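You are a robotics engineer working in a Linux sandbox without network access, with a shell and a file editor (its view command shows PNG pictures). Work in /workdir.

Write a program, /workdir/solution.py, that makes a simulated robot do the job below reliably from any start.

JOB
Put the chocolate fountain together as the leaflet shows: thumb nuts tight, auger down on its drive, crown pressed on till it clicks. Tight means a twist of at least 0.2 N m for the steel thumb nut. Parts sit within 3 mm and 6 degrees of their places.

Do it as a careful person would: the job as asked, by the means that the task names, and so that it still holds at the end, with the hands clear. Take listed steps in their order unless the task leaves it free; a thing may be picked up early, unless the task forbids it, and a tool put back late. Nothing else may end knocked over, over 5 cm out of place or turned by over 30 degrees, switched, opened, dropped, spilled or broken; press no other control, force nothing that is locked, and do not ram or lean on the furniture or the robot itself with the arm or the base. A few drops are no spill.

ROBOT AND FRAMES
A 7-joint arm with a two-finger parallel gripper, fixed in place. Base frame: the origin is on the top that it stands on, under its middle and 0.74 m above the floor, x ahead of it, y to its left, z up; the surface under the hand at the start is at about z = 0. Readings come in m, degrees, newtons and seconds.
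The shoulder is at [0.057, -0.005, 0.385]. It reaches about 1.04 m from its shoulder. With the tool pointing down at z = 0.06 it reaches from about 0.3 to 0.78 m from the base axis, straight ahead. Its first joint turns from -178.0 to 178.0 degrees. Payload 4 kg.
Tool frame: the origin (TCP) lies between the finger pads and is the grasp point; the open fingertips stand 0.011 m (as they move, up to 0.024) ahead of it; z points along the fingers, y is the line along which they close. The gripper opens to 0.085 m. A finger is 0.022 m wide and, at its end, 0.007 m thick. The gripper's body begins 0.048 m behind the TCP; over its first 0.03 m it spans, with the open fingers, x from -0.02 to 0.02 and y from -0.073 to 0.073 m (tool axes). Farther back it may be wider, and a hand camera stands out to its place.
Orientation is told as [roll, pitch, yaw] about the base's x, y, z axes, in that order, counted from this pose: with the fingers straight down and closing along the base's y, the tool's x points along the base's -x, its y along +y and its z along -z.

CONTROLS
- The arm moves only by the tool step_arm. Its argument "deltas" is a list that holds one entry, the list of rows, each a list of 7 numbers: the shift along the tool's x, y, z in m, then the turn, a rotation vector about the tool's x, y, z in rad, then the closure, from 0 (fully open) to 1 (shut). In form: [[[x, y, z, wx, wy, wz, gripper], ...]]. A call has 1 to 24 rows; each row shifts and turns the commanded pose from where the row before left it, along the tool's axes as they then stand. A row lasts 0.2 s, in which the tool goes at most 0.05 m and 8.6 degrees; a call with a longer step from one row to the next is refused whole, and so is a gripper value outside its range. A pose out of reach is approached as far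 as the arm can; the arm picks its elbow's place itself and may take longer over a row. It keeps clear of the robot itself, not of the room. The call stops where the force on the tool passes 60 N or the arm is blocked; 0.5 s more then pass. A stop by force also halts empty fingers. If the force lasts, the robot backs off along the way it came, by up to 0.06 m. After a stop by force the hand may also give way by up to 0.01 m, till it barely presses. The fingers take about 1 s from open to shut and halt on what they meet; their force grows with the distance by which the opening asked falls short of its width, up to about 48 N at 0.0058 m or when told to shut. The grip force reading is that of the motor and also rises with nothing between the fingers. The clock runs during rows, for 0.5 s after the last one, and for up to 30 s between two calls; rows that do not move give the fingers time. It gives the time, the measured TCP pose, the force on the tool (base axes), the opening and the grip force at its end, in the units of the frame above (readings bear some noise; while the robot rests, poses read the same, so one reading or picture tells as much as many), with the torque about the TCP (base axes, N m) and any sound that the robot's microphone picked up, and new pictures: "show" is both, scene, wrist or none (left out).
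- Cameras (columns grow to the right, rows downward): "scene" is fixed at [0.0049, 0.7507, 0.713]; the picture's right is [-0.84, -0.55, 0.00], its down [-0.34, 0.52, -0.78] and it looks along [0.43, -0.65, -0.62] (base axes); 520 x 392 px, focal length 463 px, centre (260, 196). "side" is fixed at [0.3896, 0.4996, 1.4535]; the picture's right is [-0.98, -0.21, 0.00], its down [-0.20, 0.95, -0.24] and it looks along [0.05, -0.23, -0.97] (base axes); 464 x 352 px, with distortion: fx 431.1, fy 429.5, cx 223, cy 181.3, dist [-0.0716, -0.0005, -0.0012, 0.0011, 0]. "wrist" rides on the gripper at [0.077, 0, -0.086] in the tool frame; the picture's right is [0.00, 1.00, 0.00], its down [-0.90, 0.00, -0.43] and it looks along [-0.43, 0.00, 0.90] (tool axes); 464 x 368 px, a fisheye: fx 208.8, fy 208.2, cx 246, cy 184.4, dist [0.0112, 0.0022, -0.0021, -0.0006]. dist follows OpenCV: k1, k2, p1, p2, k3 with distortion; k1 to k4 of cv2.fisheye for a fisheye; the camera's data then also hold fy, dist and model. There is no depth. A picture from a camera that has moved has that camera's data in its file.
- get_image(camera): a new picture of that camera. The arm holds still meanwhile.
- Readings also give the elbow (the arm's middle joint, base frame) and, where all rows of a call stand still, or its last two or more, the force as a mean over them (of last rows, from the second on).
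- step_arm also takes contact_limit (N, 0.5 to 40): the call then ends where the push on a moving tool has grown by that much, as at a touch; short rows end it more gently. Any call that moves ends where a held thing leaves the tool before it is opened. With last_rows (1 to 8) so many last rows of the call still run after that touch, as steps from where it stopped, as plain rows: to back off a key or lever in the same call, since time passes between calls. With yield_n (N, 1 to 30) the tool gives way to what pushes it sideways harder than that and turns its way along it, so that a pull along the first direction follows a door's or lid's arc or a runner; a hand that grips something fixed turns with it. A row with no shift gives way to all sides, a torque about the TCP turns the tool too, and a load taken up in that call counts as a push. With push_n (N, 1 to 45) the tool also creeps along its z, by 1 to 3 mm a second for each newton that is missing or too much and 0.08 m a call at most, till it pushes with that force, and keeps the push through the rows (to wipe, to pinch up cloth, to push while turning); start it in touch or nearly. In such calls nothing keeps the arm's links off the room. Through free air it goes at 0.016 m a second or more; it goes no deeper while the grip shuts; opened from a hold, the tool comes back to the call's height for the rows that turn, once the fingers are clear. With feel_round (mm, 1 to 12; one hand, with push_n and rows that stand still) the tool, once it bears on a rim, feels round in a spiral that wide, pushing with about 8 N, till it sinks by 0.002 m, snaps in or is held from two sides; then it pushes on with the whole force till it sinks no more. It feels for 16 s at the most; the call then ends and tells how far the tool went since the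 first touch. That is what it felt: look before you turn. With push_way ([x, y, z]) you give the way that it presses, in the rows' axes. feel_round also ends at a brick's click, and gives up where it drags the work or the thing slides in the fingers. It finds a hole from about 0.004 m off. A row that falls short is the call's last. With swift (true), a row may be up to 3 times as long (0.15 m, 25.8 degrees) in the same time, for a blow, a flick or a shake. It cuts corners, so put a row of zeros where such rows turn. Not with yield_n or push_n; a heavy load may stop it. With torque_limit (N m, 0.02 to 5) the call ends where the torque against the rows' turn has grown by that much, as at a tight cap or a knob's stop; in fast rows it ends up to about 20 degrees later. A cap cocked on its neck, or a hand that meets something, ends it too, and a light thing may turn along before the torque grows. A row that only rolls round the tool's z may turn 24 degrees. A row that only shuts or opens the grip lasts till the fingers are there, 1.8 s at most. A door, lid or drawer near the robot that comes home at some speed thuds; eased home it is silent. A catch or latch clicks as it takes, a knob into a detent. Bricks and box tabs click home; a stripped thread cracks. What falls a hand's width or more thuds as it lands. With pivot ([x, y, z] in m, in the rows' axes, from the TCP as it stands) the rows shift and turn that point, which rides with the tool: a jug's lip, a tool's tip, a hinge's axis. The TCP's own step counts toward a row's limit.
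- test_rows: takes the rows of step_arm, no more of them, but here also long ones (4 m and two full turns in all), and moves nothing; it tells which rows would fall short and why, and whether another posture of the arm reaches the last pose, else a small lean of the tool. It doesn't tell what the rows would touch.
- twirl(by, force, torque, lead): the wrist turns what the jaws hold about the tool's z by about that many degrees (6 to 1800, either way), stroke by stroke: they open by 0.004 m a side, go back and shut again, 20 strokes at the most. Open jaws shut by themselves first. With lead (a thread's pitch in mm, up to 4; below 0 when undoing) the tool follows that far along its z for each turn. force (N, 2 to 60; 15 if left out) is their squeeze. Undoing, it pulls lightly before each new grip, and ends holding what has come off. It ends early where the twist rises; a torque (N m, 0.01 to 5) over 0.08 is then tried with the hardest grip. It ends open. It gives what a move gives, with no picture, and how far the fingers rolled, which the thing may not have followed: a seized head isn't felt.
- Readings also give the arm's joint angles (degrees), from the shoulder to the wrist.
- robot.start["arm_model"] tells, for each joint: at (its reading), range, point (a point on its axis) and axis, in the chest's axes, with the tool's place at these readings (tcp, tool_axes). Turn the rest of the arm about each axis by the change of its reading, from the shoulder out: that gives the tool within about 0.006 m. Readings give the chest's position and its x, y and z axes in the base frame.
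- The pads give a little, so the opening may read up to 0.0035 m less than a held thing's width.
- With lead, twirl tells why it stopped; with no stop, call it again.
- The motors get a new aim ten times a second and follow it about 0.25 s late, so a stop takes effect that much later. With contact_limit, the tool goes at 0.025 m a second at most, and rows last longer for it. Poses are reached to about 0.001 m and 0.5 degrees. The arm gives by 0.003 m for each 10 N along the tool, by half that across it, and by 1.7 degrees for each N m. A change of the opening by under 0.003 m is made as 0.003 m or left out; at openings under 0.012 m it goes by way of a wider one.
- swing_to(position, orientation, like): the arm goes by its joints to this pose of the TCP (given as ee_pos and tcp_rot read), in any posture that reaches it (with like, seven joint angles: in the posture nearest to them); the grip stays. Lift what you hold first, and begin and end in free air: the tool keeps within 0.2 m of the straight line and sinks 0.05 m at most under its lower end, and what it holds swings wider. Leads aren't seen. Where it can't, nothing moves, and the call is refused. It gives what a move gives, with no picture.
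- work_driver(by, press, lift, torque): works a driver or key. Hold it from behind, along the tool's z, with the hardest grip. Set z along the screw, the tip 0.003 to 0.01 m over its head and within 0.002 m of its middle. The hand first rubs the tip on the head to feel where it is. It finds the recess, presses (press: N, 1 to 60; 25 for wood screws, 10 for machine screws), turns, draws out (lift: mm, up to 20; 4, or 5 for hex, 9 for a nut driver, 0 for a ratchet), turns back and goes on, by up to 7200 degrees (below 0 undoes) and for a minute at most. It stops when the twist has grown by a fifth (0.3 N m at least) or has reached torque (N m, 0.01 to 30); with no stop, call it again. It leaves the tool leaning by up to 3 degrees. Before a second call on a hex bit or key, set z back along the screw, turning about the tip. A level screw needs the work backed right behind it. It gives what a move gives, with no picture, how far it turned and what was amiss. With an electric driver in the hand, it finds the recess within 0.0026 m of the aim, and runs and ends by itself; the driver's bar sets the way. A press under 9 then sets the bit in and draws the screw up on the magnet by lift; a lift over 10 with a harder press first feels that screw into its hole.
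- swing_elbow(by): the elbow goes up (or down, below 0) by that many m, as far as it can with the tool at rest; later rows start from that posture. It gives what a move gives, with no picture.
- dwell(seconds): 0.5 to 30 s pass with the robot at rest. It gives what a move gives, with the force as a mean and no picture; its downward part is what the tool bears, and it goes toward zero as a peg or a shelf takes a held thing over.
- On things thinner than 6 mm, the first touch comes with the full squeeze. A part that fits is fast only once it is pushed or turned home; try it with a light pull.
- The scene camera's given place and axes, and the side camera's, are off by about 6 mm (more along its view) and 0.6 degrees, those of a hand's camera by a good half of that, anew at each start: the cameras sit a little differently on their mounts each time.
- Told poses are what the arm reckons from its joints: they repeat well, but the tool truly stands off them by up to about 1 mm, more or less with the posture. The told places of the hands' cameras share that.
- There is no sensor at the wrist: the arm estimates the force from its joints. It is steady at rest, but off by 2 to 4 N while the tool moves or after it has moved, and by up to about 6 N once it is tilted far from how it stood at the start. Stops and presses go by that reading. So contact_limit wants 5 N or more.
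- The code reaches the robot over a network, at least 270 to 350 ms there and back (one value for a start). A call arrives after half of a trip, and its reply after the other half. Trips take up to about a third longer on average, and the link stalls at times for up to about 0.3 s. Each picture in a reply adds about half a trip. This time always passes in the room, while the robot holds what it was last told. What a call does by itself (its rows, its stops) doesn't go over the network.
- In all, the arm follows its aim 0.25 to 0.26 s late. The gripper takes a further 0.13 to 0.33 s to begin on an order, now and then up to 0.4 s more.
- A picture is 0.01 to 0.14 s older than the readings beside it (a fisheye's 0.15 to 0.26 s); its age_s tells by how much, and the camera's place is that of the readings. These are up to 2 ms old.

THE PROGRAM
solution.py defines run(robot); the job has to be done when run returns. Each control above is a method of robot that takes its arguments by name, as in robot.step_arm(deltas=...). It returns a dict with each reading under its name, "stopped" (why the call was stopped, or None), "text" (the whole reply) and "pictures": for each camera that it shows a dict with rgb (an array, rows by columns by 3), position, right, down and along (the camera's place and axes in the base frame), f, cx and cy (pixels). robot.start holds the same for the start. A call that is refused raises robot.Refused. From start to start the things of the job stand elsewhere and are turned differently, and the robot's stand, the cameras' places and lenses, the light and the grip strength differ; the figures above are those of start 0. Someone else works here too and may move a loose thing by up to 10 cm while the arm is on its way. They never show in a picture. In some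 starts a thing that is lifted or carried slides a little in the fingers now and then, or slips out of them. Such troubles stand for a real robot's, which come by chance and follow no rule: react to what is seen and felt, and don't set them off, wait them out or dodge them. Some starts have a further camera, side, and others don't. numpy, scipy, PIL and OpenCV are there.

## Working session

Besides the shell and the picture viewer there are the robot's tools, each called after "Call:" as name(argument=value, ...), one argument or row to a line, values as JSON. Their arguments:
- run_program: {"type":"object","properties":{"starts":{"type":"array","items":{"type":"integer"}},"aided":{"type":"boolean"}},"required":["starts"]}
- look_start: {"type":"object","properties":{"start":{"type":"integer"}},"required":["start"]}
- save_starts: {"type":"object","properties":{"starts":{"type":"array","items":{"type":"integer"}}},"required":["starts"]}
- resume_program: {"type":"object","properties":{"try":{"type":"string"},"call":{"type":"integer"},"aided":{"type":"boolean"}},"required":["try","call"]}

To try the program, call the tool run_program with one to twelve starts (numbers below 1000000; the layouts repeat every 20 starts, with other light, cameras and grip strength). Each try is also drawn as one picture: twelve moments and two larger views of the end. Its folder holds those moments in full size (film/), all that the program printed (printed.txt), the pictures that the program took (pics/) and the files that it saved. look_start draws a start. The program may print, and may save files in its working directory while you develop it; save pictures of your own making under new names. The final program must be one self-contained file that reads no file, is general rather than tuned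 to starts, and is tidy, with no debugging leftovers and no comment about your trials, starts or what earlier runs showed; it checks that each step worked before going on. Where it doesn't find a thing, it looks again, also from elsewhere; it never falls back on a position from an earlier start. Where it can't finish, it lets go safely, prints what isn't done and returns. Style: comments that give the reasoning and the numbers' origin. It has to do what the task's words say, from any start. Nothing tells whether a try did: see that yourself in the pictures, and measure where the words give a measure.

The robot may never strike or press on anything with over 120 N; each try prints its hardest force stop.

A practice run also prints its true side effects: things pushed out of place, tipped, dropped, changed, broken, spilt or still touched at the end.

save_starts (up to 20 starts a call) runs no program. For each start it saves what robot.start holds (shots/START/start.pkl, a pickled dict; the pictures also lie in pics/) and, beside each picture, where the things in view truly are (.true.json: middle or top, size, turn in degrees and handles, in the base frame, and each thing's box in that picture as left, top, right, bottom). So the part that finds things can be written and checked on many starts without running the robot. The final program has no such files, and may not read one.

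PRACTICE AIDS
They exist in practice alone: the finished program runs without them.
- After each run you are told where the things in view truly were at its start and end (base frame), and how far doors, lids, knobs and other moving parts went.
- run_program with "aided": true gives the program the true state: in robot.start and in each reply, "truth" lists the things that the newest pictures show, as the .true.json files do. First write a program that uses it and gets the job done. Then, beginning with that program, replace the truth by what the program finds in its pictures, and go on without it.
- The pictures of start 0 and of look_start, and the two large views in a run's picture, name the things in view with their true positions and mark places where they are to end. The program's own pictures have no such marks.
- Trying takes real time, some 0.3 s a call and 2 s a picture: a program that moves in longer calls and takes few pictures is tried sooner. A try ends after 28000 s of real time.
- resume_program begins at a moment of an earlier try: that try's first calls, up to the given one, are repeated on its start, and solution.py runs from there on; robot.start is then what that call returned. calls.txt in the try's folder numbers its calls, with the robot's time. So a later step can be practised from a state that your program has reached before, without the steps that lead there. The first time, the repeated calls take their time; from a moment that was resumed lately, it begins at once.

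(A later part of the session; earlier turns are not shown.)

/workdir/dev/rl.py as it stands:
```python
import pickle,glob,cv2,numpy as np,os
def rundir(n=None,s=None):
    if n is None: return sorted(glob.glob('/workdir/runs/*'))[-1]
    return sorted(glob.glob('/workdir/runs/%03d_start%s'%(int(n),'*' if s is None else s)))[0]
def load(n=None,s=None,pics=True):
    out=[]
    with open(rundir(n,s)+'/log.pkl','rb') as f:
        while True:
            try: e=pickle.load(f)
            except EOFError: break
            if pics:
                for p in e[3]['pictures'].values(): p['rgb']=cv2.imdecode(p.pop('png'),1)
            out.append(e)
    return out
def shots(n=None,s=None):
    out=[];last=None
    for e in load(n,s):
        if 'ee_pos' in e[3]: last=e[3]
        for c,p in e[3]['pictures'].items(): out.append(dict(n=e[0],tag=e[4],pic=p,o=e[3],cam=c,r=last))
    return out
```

```bash
cd /workdir
for s in 0 7 9 10; do echo == $s; grep -E '^(MOVED|TROUBLE|   LIES|SPIN|PRESS)' runs/017_start$s/printed.txt | cut -c1-150; done; python3 - <<'E'
import re,collections
R=collections.defaultdict(list); I=[]
for s in (0,7,9,10):
    for l in open(f'runs/017_start{s}/printed.txt'):
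        m=re.match(r'PROBE (\w+)( \d)? off (\S+) dir (\S+) true (\S+) stop (\w+) sunk (\S+) of (\S+) z (\S+) tilt (\S+)',l)
        if m: R[m[1]].append((float(m[5]),float(m[7]),int(m[10])))
        if l.startswith('INHAND'):
            v=eval(l[l.index('['):l.index(']')+1])
            if max(map(abs,v))>1.6 or int(l.split()[-1])>1: print(s,l.strip())
for k,v in R.items(): print(k,' '.join(f'{a}:{b:.0f}'+(f'(t{t})' if t>1 else '') for a,b,t in sorted(v)))
E
```

```text
== 0
PRESS seal 10 (None, []) 0.0946 [0.8, 1.0, 7.9] 0.068 0
PRESS seal 16 (None, []) 0.0865 [-1.3, -1.3, 14.8] 0.06 0
SPIN 0.2829 [-1.4, -0.8, 4.0] 0.077 -88.0
SPIN 0.2829 [0.6, -0.4, 0.3] 0.077 -88.0
PRESS crown 8 (None, []) -0.0003 [-2.9, 0.7, 7.7] 0.0488 0.233 0
PRESS crown 12 (None, []) -0.0007 [-2.0, 2.1, 11.3] 0.0495 0.233 0
PRESS crown 16 (None, []) -0.0002 [-1.4, 0.6, 16.7] 0.0464 0.233 0
PRESS crown 20 (None, []) -0.0005 [-2.3, 1.1, 19.5] 0.0469 0.232 1
PRESS crown 25 (None, ['heard: snap']) -0.0012 [-3.9, 2.0, 25.2] 0.0473 0.232 0
TROUBLE crown Lost the part slipped out of the fingers call 377 press:crown [0.4871, -0.0264, 0.3173] 0.0455
   LIES [0.487, -0.026, 0.232] 3.0 0
PRESS crown 8 (None, []) -0.0002 [0.9, 1.9, 7.5] 0.0488 0.233 0
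PRESS crown 12 (None, []) 0.0003 [-1.1, 0.4, 10.7] 0.0387 0.233 1
PRESS crown 16 (None, []) -0.0149 [-1.1, 2.6, 11.7] 0.0488 0.229 5
PRESS crown 20 (None, []) -0.0161 [-1.1, 3.1, 19.7] 0.0495 0.228 6
PRESS crown 25 (None, ['heard: snap']) -0.0168 [-0.9, 3.0, 24.2] 0.0508 0.227 7
TROUBLE crown Lost the part slipped out of the fingers call 423 press:crown [0.4859, -0.0252, 0.2961] 0.0464
   LIES [0.485, -0.026, 0.232] -2.0 0
PRESS crown 8 (None, []) -0.0003 [-1.1, 0.5, 7.8] 0.0488 0.233 0
PRESS crown 12 (None, []) 0.0001 [-1.7, 0.9, 12.9] 0.046 0.233 0
PRESS crown 16 (None, []) 0.0001 [-2.0, 1.5, 15.9] 0.046 0.233 0
PRESS crown 20 (None, []) -0.0001 [-1.5, 1.5, 19.7] 0.046 0.233 0
PRESS crown 25 (None, ['heard: snap']) -0.0013 [-3.1, 2.6, 25.3] 0.0464 0.232 0
TROUBLE crown Lost the part slipped out of the fingers call 464 press:crown [0.4867, -0.026, 0.3137] 0.048
   LIES [0.486, -0.026, 0.232] -8.0 0
== 7
PRESS seal 10 (None, []) 0.0872 [-0.5, -3.3, 7.6] 0.06 1
TROUBLE column Lost the part slipped out of the fingers call 57 at:column [0.2508, 0.2095, 0.2297] 0.0255
   LIES [0.251, 0.209, 0.02] 134.0 0
SPIN 0.2829 [-1.4, 0.5, 2.4] 0.077 13.0
SPIN 0.2829 [-1.3, 0.5, -0.1] 0.077 13.0
PRESS crown 8 (None, []) -0.0003 [-0.4, -0.5, 8.0] 0.0483 0.233 0
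PRESS crown 12 (None, []) -0.0003 [-1.5, -0.4, 11.2] 0.0486 0.233 0
PRESS crown 16 (None, []) 0.0002 [-1.7, 0.5, 15.3] 0.046 0.233 0
PRESS crown 20 (None, []) 0.0 [-2.6, 0.6, 19.5] 0.046 0.233 0
PRESS crown 25 (None, ['heard: snap']) -0.0011 [-2.5, -0.5, 25.8] 0.0464 0.232 1
TROUBLE crown Lost the part slipped out of the fingers call 380 press:crown [0.5714, 0.135, 0.3154] 0.0471
   LIES [0.572, 0.135, 0.232] 61.0 0
PRESS crown 8 (None, []) -0.0002 [-0.2, -1.8, 8.5] 0.0486 0.233 0
PRESS crown 12 (None, []) 0.0004 [-1.3, -0.9, 11.0] 0.0452 0.233 0
PRESS crown 16 (None, []) 0.0004 [-2.8, -0.6, 15.9] 0.0452 0.233 0
PRESS crown 20 (None, []) 0.0003 [-4.0, -0.5, 20.6] 0.0456 0.233 0
PRESS crown 25 (None, []) -0.0002 [-3.4, 0.4, 25.5] 0.046 0.232 0
PRESS crown 30 (None, ['heard: snap']) -0.001 [-5.1, 0.0, 29.6] 0.0467 0.232 0
TROUBLE crown Lost the part slipped out of the fingers call 428 press:crown [0.572, 0.1353, 0.3107] 0.0483
   LIES [0.572, 0.134, 0.232] 62.0 0
PRESS crown 8 (None, []) 0.0004 [-0.9, -0.9, 9.1] 0.0452 0.233 0
PRESS crown 12 (None, []) 0.0004 [-2.0, -0.4, 12.8] 0.0452 0.233 0
PRESS crown 16 (None, []) 0.0005 [-2.2, -1.2, 16.1] 0.0452 0.233 0
PRESS crown 20 (None, []) 0.0003 [-3.8, 0.1, 20.4] 0.0456 0.233 0
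PRESS crown 25 (None, []) -0.0004 [-3.7, 0.4, 24.8] 0.046 0.232 0
PRESS crown 30 ('stopped in row 3: the held thing left the tool; the commanded pose is now the measured one', ['heard: snap']) 0.0001 [-1.5, -1.0, 2.5
== 9
PRESS seal 10 (None, []) 0.0913 [-3.2, 2.5, 9.5] 0.064 1
PRESS seal 16 (None, []) 0.09 [-5.0, 3.2, 16.1] 0.063 1
PRESS seal 22 (None, []) 0.0873 [-7.1, 2.1, 20.4] 0.06 0
SPIN 0.2806 [-0.8, 0.1, 2.5] 0.075 74.0
SPIN 0.2806 [-1.2, -0.5, 2.0] 0.075 74.0
PRESS crown 8 (None, []) -0.0001 [-1.8, 0.7, 7.5] 0.048 0.233 0
PRESS crown 12 (None, []) -0.0006 [-2.1, 0.4, 11.8] 0.0484 0.233 0
PRESS crown 16 (None, []) -0.0008 [-3.3, 0.6, 17.1] 0.0487 0.233 0
PRESS crown 20 (None, []) -0.0006 [-2.7, 1.9, 19.1] 0.0487 0.233 0
PRESS crown 25 (None, ['heard: snap']) -0.001 [-3.6, 1.8, 24.4] 0.0465 0.232 0
TROUBLE crown Lost the part slipped out of the fingers call 367 press:crown [0.4431, -0.1429, 0.3074] 0.048
   LIES [0.443, -0.143, 0.232] 172.0 0
PRESS crown 8 (None, []) -0.0002 [-2.8, -0.6, 8.6] 0.048 0.233 0
PRESS crown 12 (None, []) -0.0003 [-3.0, 0.5, 12.4] 0.0484 0.233 0
PRESS crown 16 (None, []) -0.0006 [-4.4, 1.3, 16.4] 0.0487 0.233 0
PRESS crown 20 (None, []) -0.0008 [-3.8, 1.4, 20.4] 0.0493 0.233 0
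PRESS crown 25 (None, ['heard: snap']) -0.0011 [-3.6, 0.2, 24.9] 0.0459 0.232 0
TROUBLE crown Lost the part slipped out of the fingers call 413 press:crown [0.443, -0.1429, 0.314] 0.0484
   LIES [0.444, -0.143, 0.232] 173.0 0
PRESS crown 8 (None, []) -0.0003 [-2.8, 0.3, 8.4] 0.0487 0.233 0
PRESS crown 12 (None, []) 0.0003 [-3.3, 2.1, 12.0] 0.0453 0.233 0
PRESS crown 16 (None, []) 0.0001 [-4.1, 2.3, 16.1] 0.0453 0.233 0
PRESS crown 20 (None, []) -0.0002 [-3.6, 1.0, 19.8] 0.0453 0.233 0
PRESS crown 25 (None, ['heard: snap']) -0.0011 [-3.1, 3.0, 25.5] 0.0459 0.232 0
TROUBLE crown Lost the part slipped out of the fingers call 454 press:crown [0.4435, -0.1426, 0.3134] 0.048
   LIES [0.443, -0.143, 0.232] 173.0 0
== 10
PRESS seal 10 (None, []) 0.088 [-1.2, 2.2, 9.4] 0.061 0
PRESS seal 16 (None, []) 0.0867 [-2.5, 2.1, 16.5] 0.06 0
TROUBLE nut 2 Trouble no grip for nut 2 call 128 done:nut 1 [0.4748, -0.1305, 0.1604] 0.036
   LIES [0.427, 0.272, 0.02] 88.0 0
SPIN 0.2794 [2.2, 0.9, 1.5] 0.074 -10.0
SPIN 0.2794 [1.6, 1.6, 1.2] 0.074 -10.0
PRESS crown 8 (None, []) -0.0003 [0.2, 0.4, 7.2] 0.0484 0.233 0
PRESS crown 12 (None, []) 0.0 [-0.9, 0.8, 11.7] 0.0464 0.233 0
PRESS crown 16 (None, ['heard: snap']) -0.0007 [-3.2, 1.2, 14.2] 0.0464 0.232 0
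TROUBLE crown Lost the part slipped out of the fingers call 334 press:crown [0.4203, -0.1233, 0.3197] 0.048
   LIES [0.42, -0.123, 0.232] 1.0 0
TROUBLE crown Lost the part slipped out of the fingers call 345 at:crown [0.4199, -0.1226, 0.3145] 0.0449
   LIES [0.418, -0.123, 0.232] 2.0 0
PRESS crown 8 (None, []) -0.0003 [-0.7, -1.4, 8.3] 0.0488 0.233 0
PRESS crown 12 (None, []) 0.0002 [-0.9, -1.5, 10.9] 0.0464 0.233 0
PRESS crown 16 (None, []) -0.0001 [-2.8, -0.2, 16.9] 0.0464 0.233 0
PRESS crown 20 (None, ['heard: snap']) -0.0011 [-3.0, 0.2, 19.6] 0.0464 0.232 0
TROUBLE crown Lost the part slipped out of the fingers call 384 press:crown [0.4185, -0.1234, 0.3166] 0.048
   LIES [0.418, -0.123, 0.232] 8.0 0
0 INHAND crown [0.9, 0.4, -1.8] 1
10 INHAND small [-0.4, -0.3, -2.7] 1
seal 2.2:4 3.2:6 3.6:5 4.0:6
column 1.0:12 1.0:12 1.0:12 1.4:13 2.0:5 2.2:5 2.2:5 3.0:5 3.2:5 3.2:5 3.6:5
nut 0.7:9 1.6:9 1.8:5 1.8:7 1.9:9 2.0:9 2.1:5 2.2:5 2.2:10 2.3:5 2.3:10 2.4:5 2.5:5 2.5:5 2.7:5 2.7:5 3.7:5
auger 2.8:12 3.2:12 3.2:12 3.6:12
large 1.0:12 1.4:12 1.4:12(t5) 2.8:12 3.0:1(t2) 3.6:1 4.0:2(t5)
sleeve 1.4:11 2.0:12 2.2:-0 2.2:12 2.8:12 2.8:12 2.8:13 3.0:1 3.0:12 3.2:12 3.6:0 4.1:0
middle 2.0:11(t7) 2.2:11 3.0:12 3.2:12 4.1:3(t7)
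small 1.0:12 1.4:12 2.8:-1 3.2:12 3.2:12(t5)
crown 2.2:5 2.2:6 2.2:6 2.2:6 2.2:6(t2) 2.8:6(t3) 3.0:-1 3.0:1 3.0:6(t6) 3.2:-0 3.2:6 3.2:6(t4) 3.6:-1 3.6:6(t6) 3.6:6
```

```bash
cd /workdir
for s in 0 7 9 10; do grep -E '^(DOWN auger|SPIN|DONE auger|GRIP auger)' runs/017_start$s/printed.txt | cut -c1-150; done; python3 - <<'E'
import sys; sys.path.insert(0,'/workdir/dev')
from rl import *
for s in (0,7):
  for e in load(17,s,pics=False):
    if e[1]=='get_image' and 'auger' in e[4] and e[4][:4] in('down','spin','open','done'):
        print(s,e[4],[(t['foot_top_z'][0],t['yaw'],t['tilt'],t['centre'][:2]) for t in e[3]['truth'] if 'auger' in t['name']])
E
python3 - <<'E'
import sys,collections; sys.path.insert(0,'/workdir')
import json,glob
S=collections.defaultdict(set)
for f in glob.glob('/workdir/shots/*/pics/*.true.json'):
    for t in json.load(open(f))['things']: S[t['name']].add((tuple(t['size']),tuple(t['foot_top_z']),t['tilt']))
for k,v in S.items(): print(k,v)
E
```

```text
GRIP auger 0.0121 47.9
DOWN auger True 8.9 0.077 0
SPIN 0.2829 [-1.4, -0.8, 4.0] 0.077 -88.0
SPIN 0.2829 [0.6, -0.4, 0.3] 0.077 -88.0
DONE auger [0.485, -0.025, 0.068] -51.0 0 [0.485, -0.026, 0.0] 127.0
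GRIP auger 0.0122 36.7
DOWN auger True 9.1 0.077 0
SPIN 0.2829 [-1.4, 0.5, 2.4] 0.077 13.0
SPIN 0.2829 [-1.3, 0.5, -0.1] 0.077 13.0
DONE auger [0.573, 0.135, 0.068] 57.0 1 [0.572, 0.135, 0.0] -38.0
GRIP auger 0.0121 39.5
DOWN auger True 8.9 0.077 0
SPIN 0.2806 [-0.8, 0.1, 2.5] 0.075 74.0
SPIN 0.2806 [-1.2, -0.5, 2.0] 0.075 74.0
DONE auger [0.443, -0.142, 0.068] 72.0 0 [0.443, -0.142, 0.0] -114.0
GRIP auger 0.0116 46.3
DOWN auger True 7.5 0.076 0
SPIN 0.2794 [2.2, 0.9, 1.5] 0.074 -10.0
SPIN 0.2794 [1.6, 1.6, 1.2] 0.074 -10.0
DONE auger [0.419, -0.123, 0.068] -7.0 0 [0.419, -0.123, 0.0] -3.0
0 down:auger [(0.077, 4.0, 0, [0.485, -0.026])]
0 spin:auger [(0.077, -88.0, 0, [0.485, -0.026])]
0 spin:auger [(0.077, -88.0, 0, [0.486, -0.026])]
0 open:auger [(0.068, -51.0, 0, [0.485, -0.025])]
0 done:auger [(0.068, -51.0, 0, [0.485, -0.025])]
7 down:auger [(0.077, 105.0, 0, [0.572, 0.136])]
7 spin:auger [(0.077, 13.0, 0, [0.572, 0.136])]
7 spin:auger [(0.077, 13.0, 1, [0.573, 0.136])]
7 open:auger [(0.068, 57.0, 1, [0.573, 0.135])]
7 done:auger [(0.068, 57.0, 1, [0.573, 0.135])]
chocolate fountain base {((0.208, 0.203, 0.093), (0.0, 0.093), 0)}
shaft seal {((0.026, 0.026, 0.008), (0.02, 0.028), 0)}
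fountain column {((0.132, 0.046, 0.17), (0.016, 0.067), 92), ((0.132, 0.046, 0.17), (0.02, 0.19), 0)}
fountain auger {((0.029, 0.029, 0.2), (0.004, 0.204), 0)}
large fountain tier {((0.14, 0.133, 0.042), (0.004, 0.046), 0)}
spacer sleeve {((0.046, 0.044, 0.023), (0.02, 0.043), 0)}
middle fountain tier {((0.112, 0.107, 0.042), (0.004, 0.046), 0)}
small fountain tier {((0.086, 0.082, 0.042), (0.004, 0.046), 0)}
fountain crown {((0.057, 0.054, 0.028), (0.02, 0.048), 0)}
steel thumb nut {((0.027, 0.027, 0.015), (0.02, 0.035), 180), ((0.027, 0.027, 0.015), (0.02, 0.035), 0)}
fountain parts board {((0.27, 0.3, 0.02), (0.0, 0.02), 0)}
fountain leaflet {((0.42, 0.193, 0.265), (0.0, 0.265), 0)}
fountain tray {((0.27, 0.3, 0.012), (0.0, 0.012), 0)}
```

```bash
cd /workdir && ls && cat build.sh && cat src/a_head.py && cat src/b_kin.py
```

```text
__pycache__
build.sh
dev
pics
runs
shots
solution.py
src
start0
tr.py
v
#!/bin/sh
# usage: build.sh extra files...   (dev build) ; no args: final build
cd /workdir
cat src/*.py "$@" > solution.py
python3 -m py_compile solution.py
"""Put the chocolate fountain together in the leaflet's order.

Seal on the drive, column on the studs, two thumb nuts, auger, large tier, sleeve, middle
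tier, sleeve, small tier, crown.  Every part is found with the hand camera just before it is
gripped and measured again in the hand beside its place.  Lengths are in m, angles in degrees.
"""
import itertools
from collections import namedtuple

import cv2
import numpy as np
from scipy.ndimage import map_coordinates, maximum_filter
from scipy.optimize import least_squares, minimize
from scipy.spatial.transform import Rotation

UP = np.array([0.0, 0.0, 1.0])


class Trouble(Exception):
    """A step did not work; it may be tried again."""


class Lost(Trouble):
    """The part has left the fingers."""


# ---------------------------------------------------------------------------- geometry

def rot_z(deg):
    c, s = np.cos(np.radians(deg)), np.sin(np.radians(deg))
    return np.array([[c, -s, 0], [s, c, 0], [0, 0, 1]])


def rot_y(deg):
    c, s = np.cos(np.radians(deg)), np.sin(np.radians(deg))
    return np.array([[c, 0, s], [0, 1, 0], [-s, 0, c]])


def rot_of(vector):
    return Rotation.from_rotvec(vector).as_matrix()


def turn_of(matrix):
    return Rotation.from_matrix(matrix).as_rotvec()


def heading(deg):
    return rot_z(deg)[:, 0]


def bearing(v):
    return float(np.degrees(np.arctan2(v[1], v[0])))


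def wrap(deg, period=360):
    return (deg + period / 2) % period - period / 2


def at(p, z):
    return np.array([p[0], p[1], z])


def apart(a, b):
    """Level distance of two points."""
    return float(np.hypot(a[0] - b[0], a[1] - b[1]))


FINGERS_DOWN = np.diag([-1.0, 1.0, -1.0])


def hand_axes(side, lean):
    """Tool axes with the camera on the bearing `side` and the jaws closing level.

    lean > 0 tips the hand toward the camera's side, lean < 0 brings the camera on top.
    """
    return rot_z(side + 180) @ FINGERS_DOWN @ rot_y(-lean)


# ---------------------------------------------------------------------------- the arm's shape

# Shoulder, link lengths and the links' side offsets: arm_model with all joints turned to zero.
SHOULDER = np.array([0.06, 0.0, 0.3848])
UPPER_ARM, FOREARM, WRIST_TO_TCP = 0.4208, 0.3143, 0.3095
JOINT_LOW = np.array([-175, -126, -175, 2, -175, -117, -175])
JOINT_HIGH = np.array([175, 126, 175, 145, 175, 117, 175])
HALF_TURN = np.diag([-1.0, -1.0, 1.0])
CAMERA_IN_HAND = np.array([0.077, 0.0, -0.086])
WIDEST = 0.085


def forward(q):
    """TCP, tool axes, elbow and wrist at the joint angles q."""
    upper = rot_z(q[0]) @ rot_y(q[1])
    rolled = upper @ rot_z(-q[2])
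    elbow = SHOULDER + upper @ [0, -0.0118, UPPER_ARM] + rolled @ [0, 0.0128, 0]
    fore = rolled @ rot_y(q[3])
    wrist = elbow + FOREARM * fore[:, 2]
    axes = fore @ rot_z(-q[4]) @ rot_y(q[5]) @ rot_z(-q[6]) @ HALF_TURN
    return wrist + WRIST_TO_TCP * axes[:, 2], axes, elbow, wrist


def inverse(p, axes, swivel, flip):
    """Joint angles for a pose (side offsets neglected), or None if it is out of reach.

    swivel turns the elbow away from its highest place; flip (+-1) is the wrist bend's sign.
    """
    reach = p - WRIST_TO_TCP * axes[:, 2] - SHOULDER
    d = np.linalg.norm(reach)
    bend = (d * d - UPPER_ARM ** 2 - FOREARM ** 2) / (2 * UPPER_ARM * FOREARM)
    if abs(bend) >= 1:
        return None
    u = reach / d
    top = (UP - u * u[2]) / np.hypot(u[0], u[1])
    across = np.array([u[1], -u[0], 0]) / np.hypot(u[0], u[1])
    out = top * np.cos(np.radians(swivel)) + across * np.sin(np.radians(swivel))
    along = (d * d + UPPER_ARM ** 2 - FOREARM ** 2) / (2 * d)
    elbow = along * u + np.sqrt(UPPER_ARM ** 2 - along ** 2) * out
    sign = 1 if elbow[:2] @ reach[:2] > 0 else -1
    q1, q2 = bearing(sign * elbow), sign * np.degrees(np.arccos(elbow[2] / UPPER_ARM))
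    upper = rot_z(q1) @ rot_y(q2)
    q3, q4 = -bearing(upper.T @ (reach - elbow)), np.degrees(np.arccos(bend))
    m = (upper @ rot_z(-q3) @ rot_y(q4)).T @ axes @ HALF_TURN
    q6 = flip * np.degrees(np.arccos(np.clip(m[2, 2], -1, 1)))
    return np.array([q1, q2, q3, q4, -bearing(flip * m[:, 2]), q6,
                     -bearing([-flip * m[2, 0], flip * m[2, 1]])])


def follow(q, p, axes):
    """The joint angles next to q that reach a nearby pose, as the arm's own rows find them."""
    q = np.array(q, float)
    for _ in range(40):
        p0, axes0 = forward(q)[:2]
        error = np.r_[p - p0, 0.3 * turn_of(axes @ axes0.T)]
        size = np.linalg.norm(error)
        if size < 3e-4:
            return q
        columns = []
        for step in np.eye(7) * 0.01:
            p1, axes1 = forward(q + step)[:2]
            m = axes1 @ axes0.T
            columns.append(np.r_[p1 - p0, 0.3 * m[2, 1], 0.3 * m[0, 2], 0.3 * m[1, 0]] / 0.01)
        jac = np.array(columns).T
        change = jac.T @ np.linalg.solve(jac @ jac.T + 1e-8 * np.eye(6),
                                         error * min(1, 0.03 / size))
        q = np.clip(q + change, JOINT_LOW + 1, JOINT_HIGH - 1)
    return None


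def joint_margin(q):
    """Degrees to the nearest joint stop; the elbow, which needs fewer, counts thrice."""
    room = np.minimum(q - JOINT_LOW, JOINT_HIGH - q)
    room[3] = min(3 * (JOINT_HIGH[3] - q[3]), q[3] - 10)
    return room.min()


def fingertip(opening):
    """How far the tips stand ahead of the TCP: 0.011 open, 0.024 shut, on a 0.057 link."""
    return 0.024 - 0.0573 + np.sqrt(0.0573 ** 2 - (opening / 2 - 0.006) ** 2)


def beads(a, b, radius):
    """Balls (x, y, z, radius) that fill the rod from a to b."""
    count = int(np.linalg.norm(np.subtract(b, a)) / max(radius, 0.006)) + 2
    return np.c_[np.linspace(a, b, count), np.full(count, radius)]


def hand_balls(opening):
    """The gripper as balls in the tool frame, after its outline in the scene camera."""
    h, t = opening / 2, fingertip(opening)
    rods = []
    for sx, sy in itertools.product((-1, 1), repeat=2):
        for x, (y0, z0), (y1, z1), radius in (
                (0.008, (h + 0.003, t - 0.003), (h + 0.003, t - 0.035), 0.003),   # pad
                (0.004, (h + 0.008, t - 0.012), (h + 0.008, t - 0.040), 0.004),   # its back
                (0.008, (h + 0.007, t - 0.044), (h + 0.027, t - 0.050), 0.006),   # knuckle
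                (0.007, (h + 0.027, t - 0.050), (0.064, -0.080), 0.007),          # outer link
                (0.014, (h + 0.007, t - 0.050), (0.013, -0.080), 0.006),          # inner link
                (0.011, (0.0, -0.054), (0.015, -0.054), 0.006),                   # palm
                (0.011, (0.015, -0.054), (0.038, -0.088), 0.006)):
            rods.append(beads((sx * x, sy * y0, z0), (sx * x, sy * y1, z1), radius))
    for y in (-0.014, 0, 0.014):                                  # the box opposite the camera
        rods.append(beads((-0.054, y, -0.090), (-0.054, y, -0.122), 0.004))
        rods.append(beads((-0.054, y, -0.090), (-0.036, y, -0.090), 0.004))
    rods.append([[*(0.028 * heading(a) - 0.114 * UP), 0.01] for a in range(0, 360, 30)])
    rods.append(beads((0, 0, -0.135), (0, 0, -0.21), 0.040))      # body
    rods.append(beads((0, 0, -0.24), (0, 0, -0.31), 0.050))       # wrist
    rods.append(beads((0.04, 0, -0.128), (0.07, 0, -0.11), 0.008))
    rods.append([[0.084, 0, -0.103, 0.021]])                      # hand camera
    rods.append(beads((0.064, -0.03, -0.16), (0.064, 0.03, -0.16), 0.022))
    return np.vstack(rods)


def placed(balls, p, axes):
    return np.c_[p + balls[:, :3] @ axes.T, balls[:, 3]]


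def link_balls(q):
    _, _, elbow, wrist = forward(q)
    return np.vstack([beads((SHOULDER + elbow) / 2, elbow, 0.055), beads(elbow, wrist, 0.05)])


class Room:
    """What the arm must keep clear of: upright rings, the table, the wall and the leaflet."""

    def __init__(self):
        # A ring is (x, y, inner radius, outer radius, bottom, top).  The robot's stand is a
        # plate 0.22 x 0.35 with a pole on one corner, and the arm's own foot.  The pole counts
        # twice as thick as it is, since swing_to keeps the links that far from it.
        self.rings = {'stand': [(0.01, y, 0, 0.115, 0, 0.105) for y in (-0.04, 0.03, 0.1)]
                      + [(0.09, y, 0, 0.04, 0, 0.105) for y in (-0.11, -0.04, 0.04, 0.11, 0.18)]
                      + [(-0.06, 0.17, 0, 0.068, 0, 2.0), (0.06, 0, 0, 0.06, 0, 0.44)]}
        self.blocks = {}    # convex bodies: rows (normal, offset), the normals pointing out

    def clearance(self, balls, skip=()):
        p, radius = balls[:, :3], balls[:, 3]
        rings = np.array([r for name, own in self.rings.items() if name not in skip for r in own])
        rho = np.hypot(p[:, :1] - rings[:, 0], p[:, 1:2] - rings[:, 1])
        level = np.maximum(np.maximum(rings[:, 2] - rho, rho - rings[:, 3]), 0)
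        upright = np.maximum(np.maximum(rings[:, 4] - p[:, 2:], p[:, 2:] - rings[:, 5]), 0)
        gap = np.hypot(level, upright).min(axis=1)
        if 'table' not in skip:
            gap = np.minimum(gap, p[:, 2])
        for name, faces in self.blocks.items():
            if name not in skip:
                gap = np.minimum(gap, (p @ faces[:, :3].T - faces[:, 3]).max(axis=1))
        return float((gap - radius).min())

    def postures(self, poses):
        """(cost, joint angles per pose) for every posture that follows the poses freely."""
        found = []
        for swivel, flip in itertools.product((0, 15, -15, 30, -30), (1, -1)):
            qs = [inverse(p, axes, swivel, flip) for p, axes in poses]
            if any(q is None for q in qs):
                break
            margin = min(joint_margin(q) for q in qs)
            jump = max([np.abs(a - b).max() for a, b in zip(qs, qs[1:])], default=0)
            if margin < 7 or jump > 75:
                continue
            if min(self.clearance(link_balls(q)) for q in (qs[0], qs[-1])) < 0.03:
                continue
            # A nearly straight wrist makes small turns of the tool into large ones of joints.
            straight = max(0, 20 - min(abs(q[5]) for q in qs))
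            found.append((0.6 * abs(swivel) + 2 * max(0, 30 - margin) + 3 * straight, qs))
        return found
```

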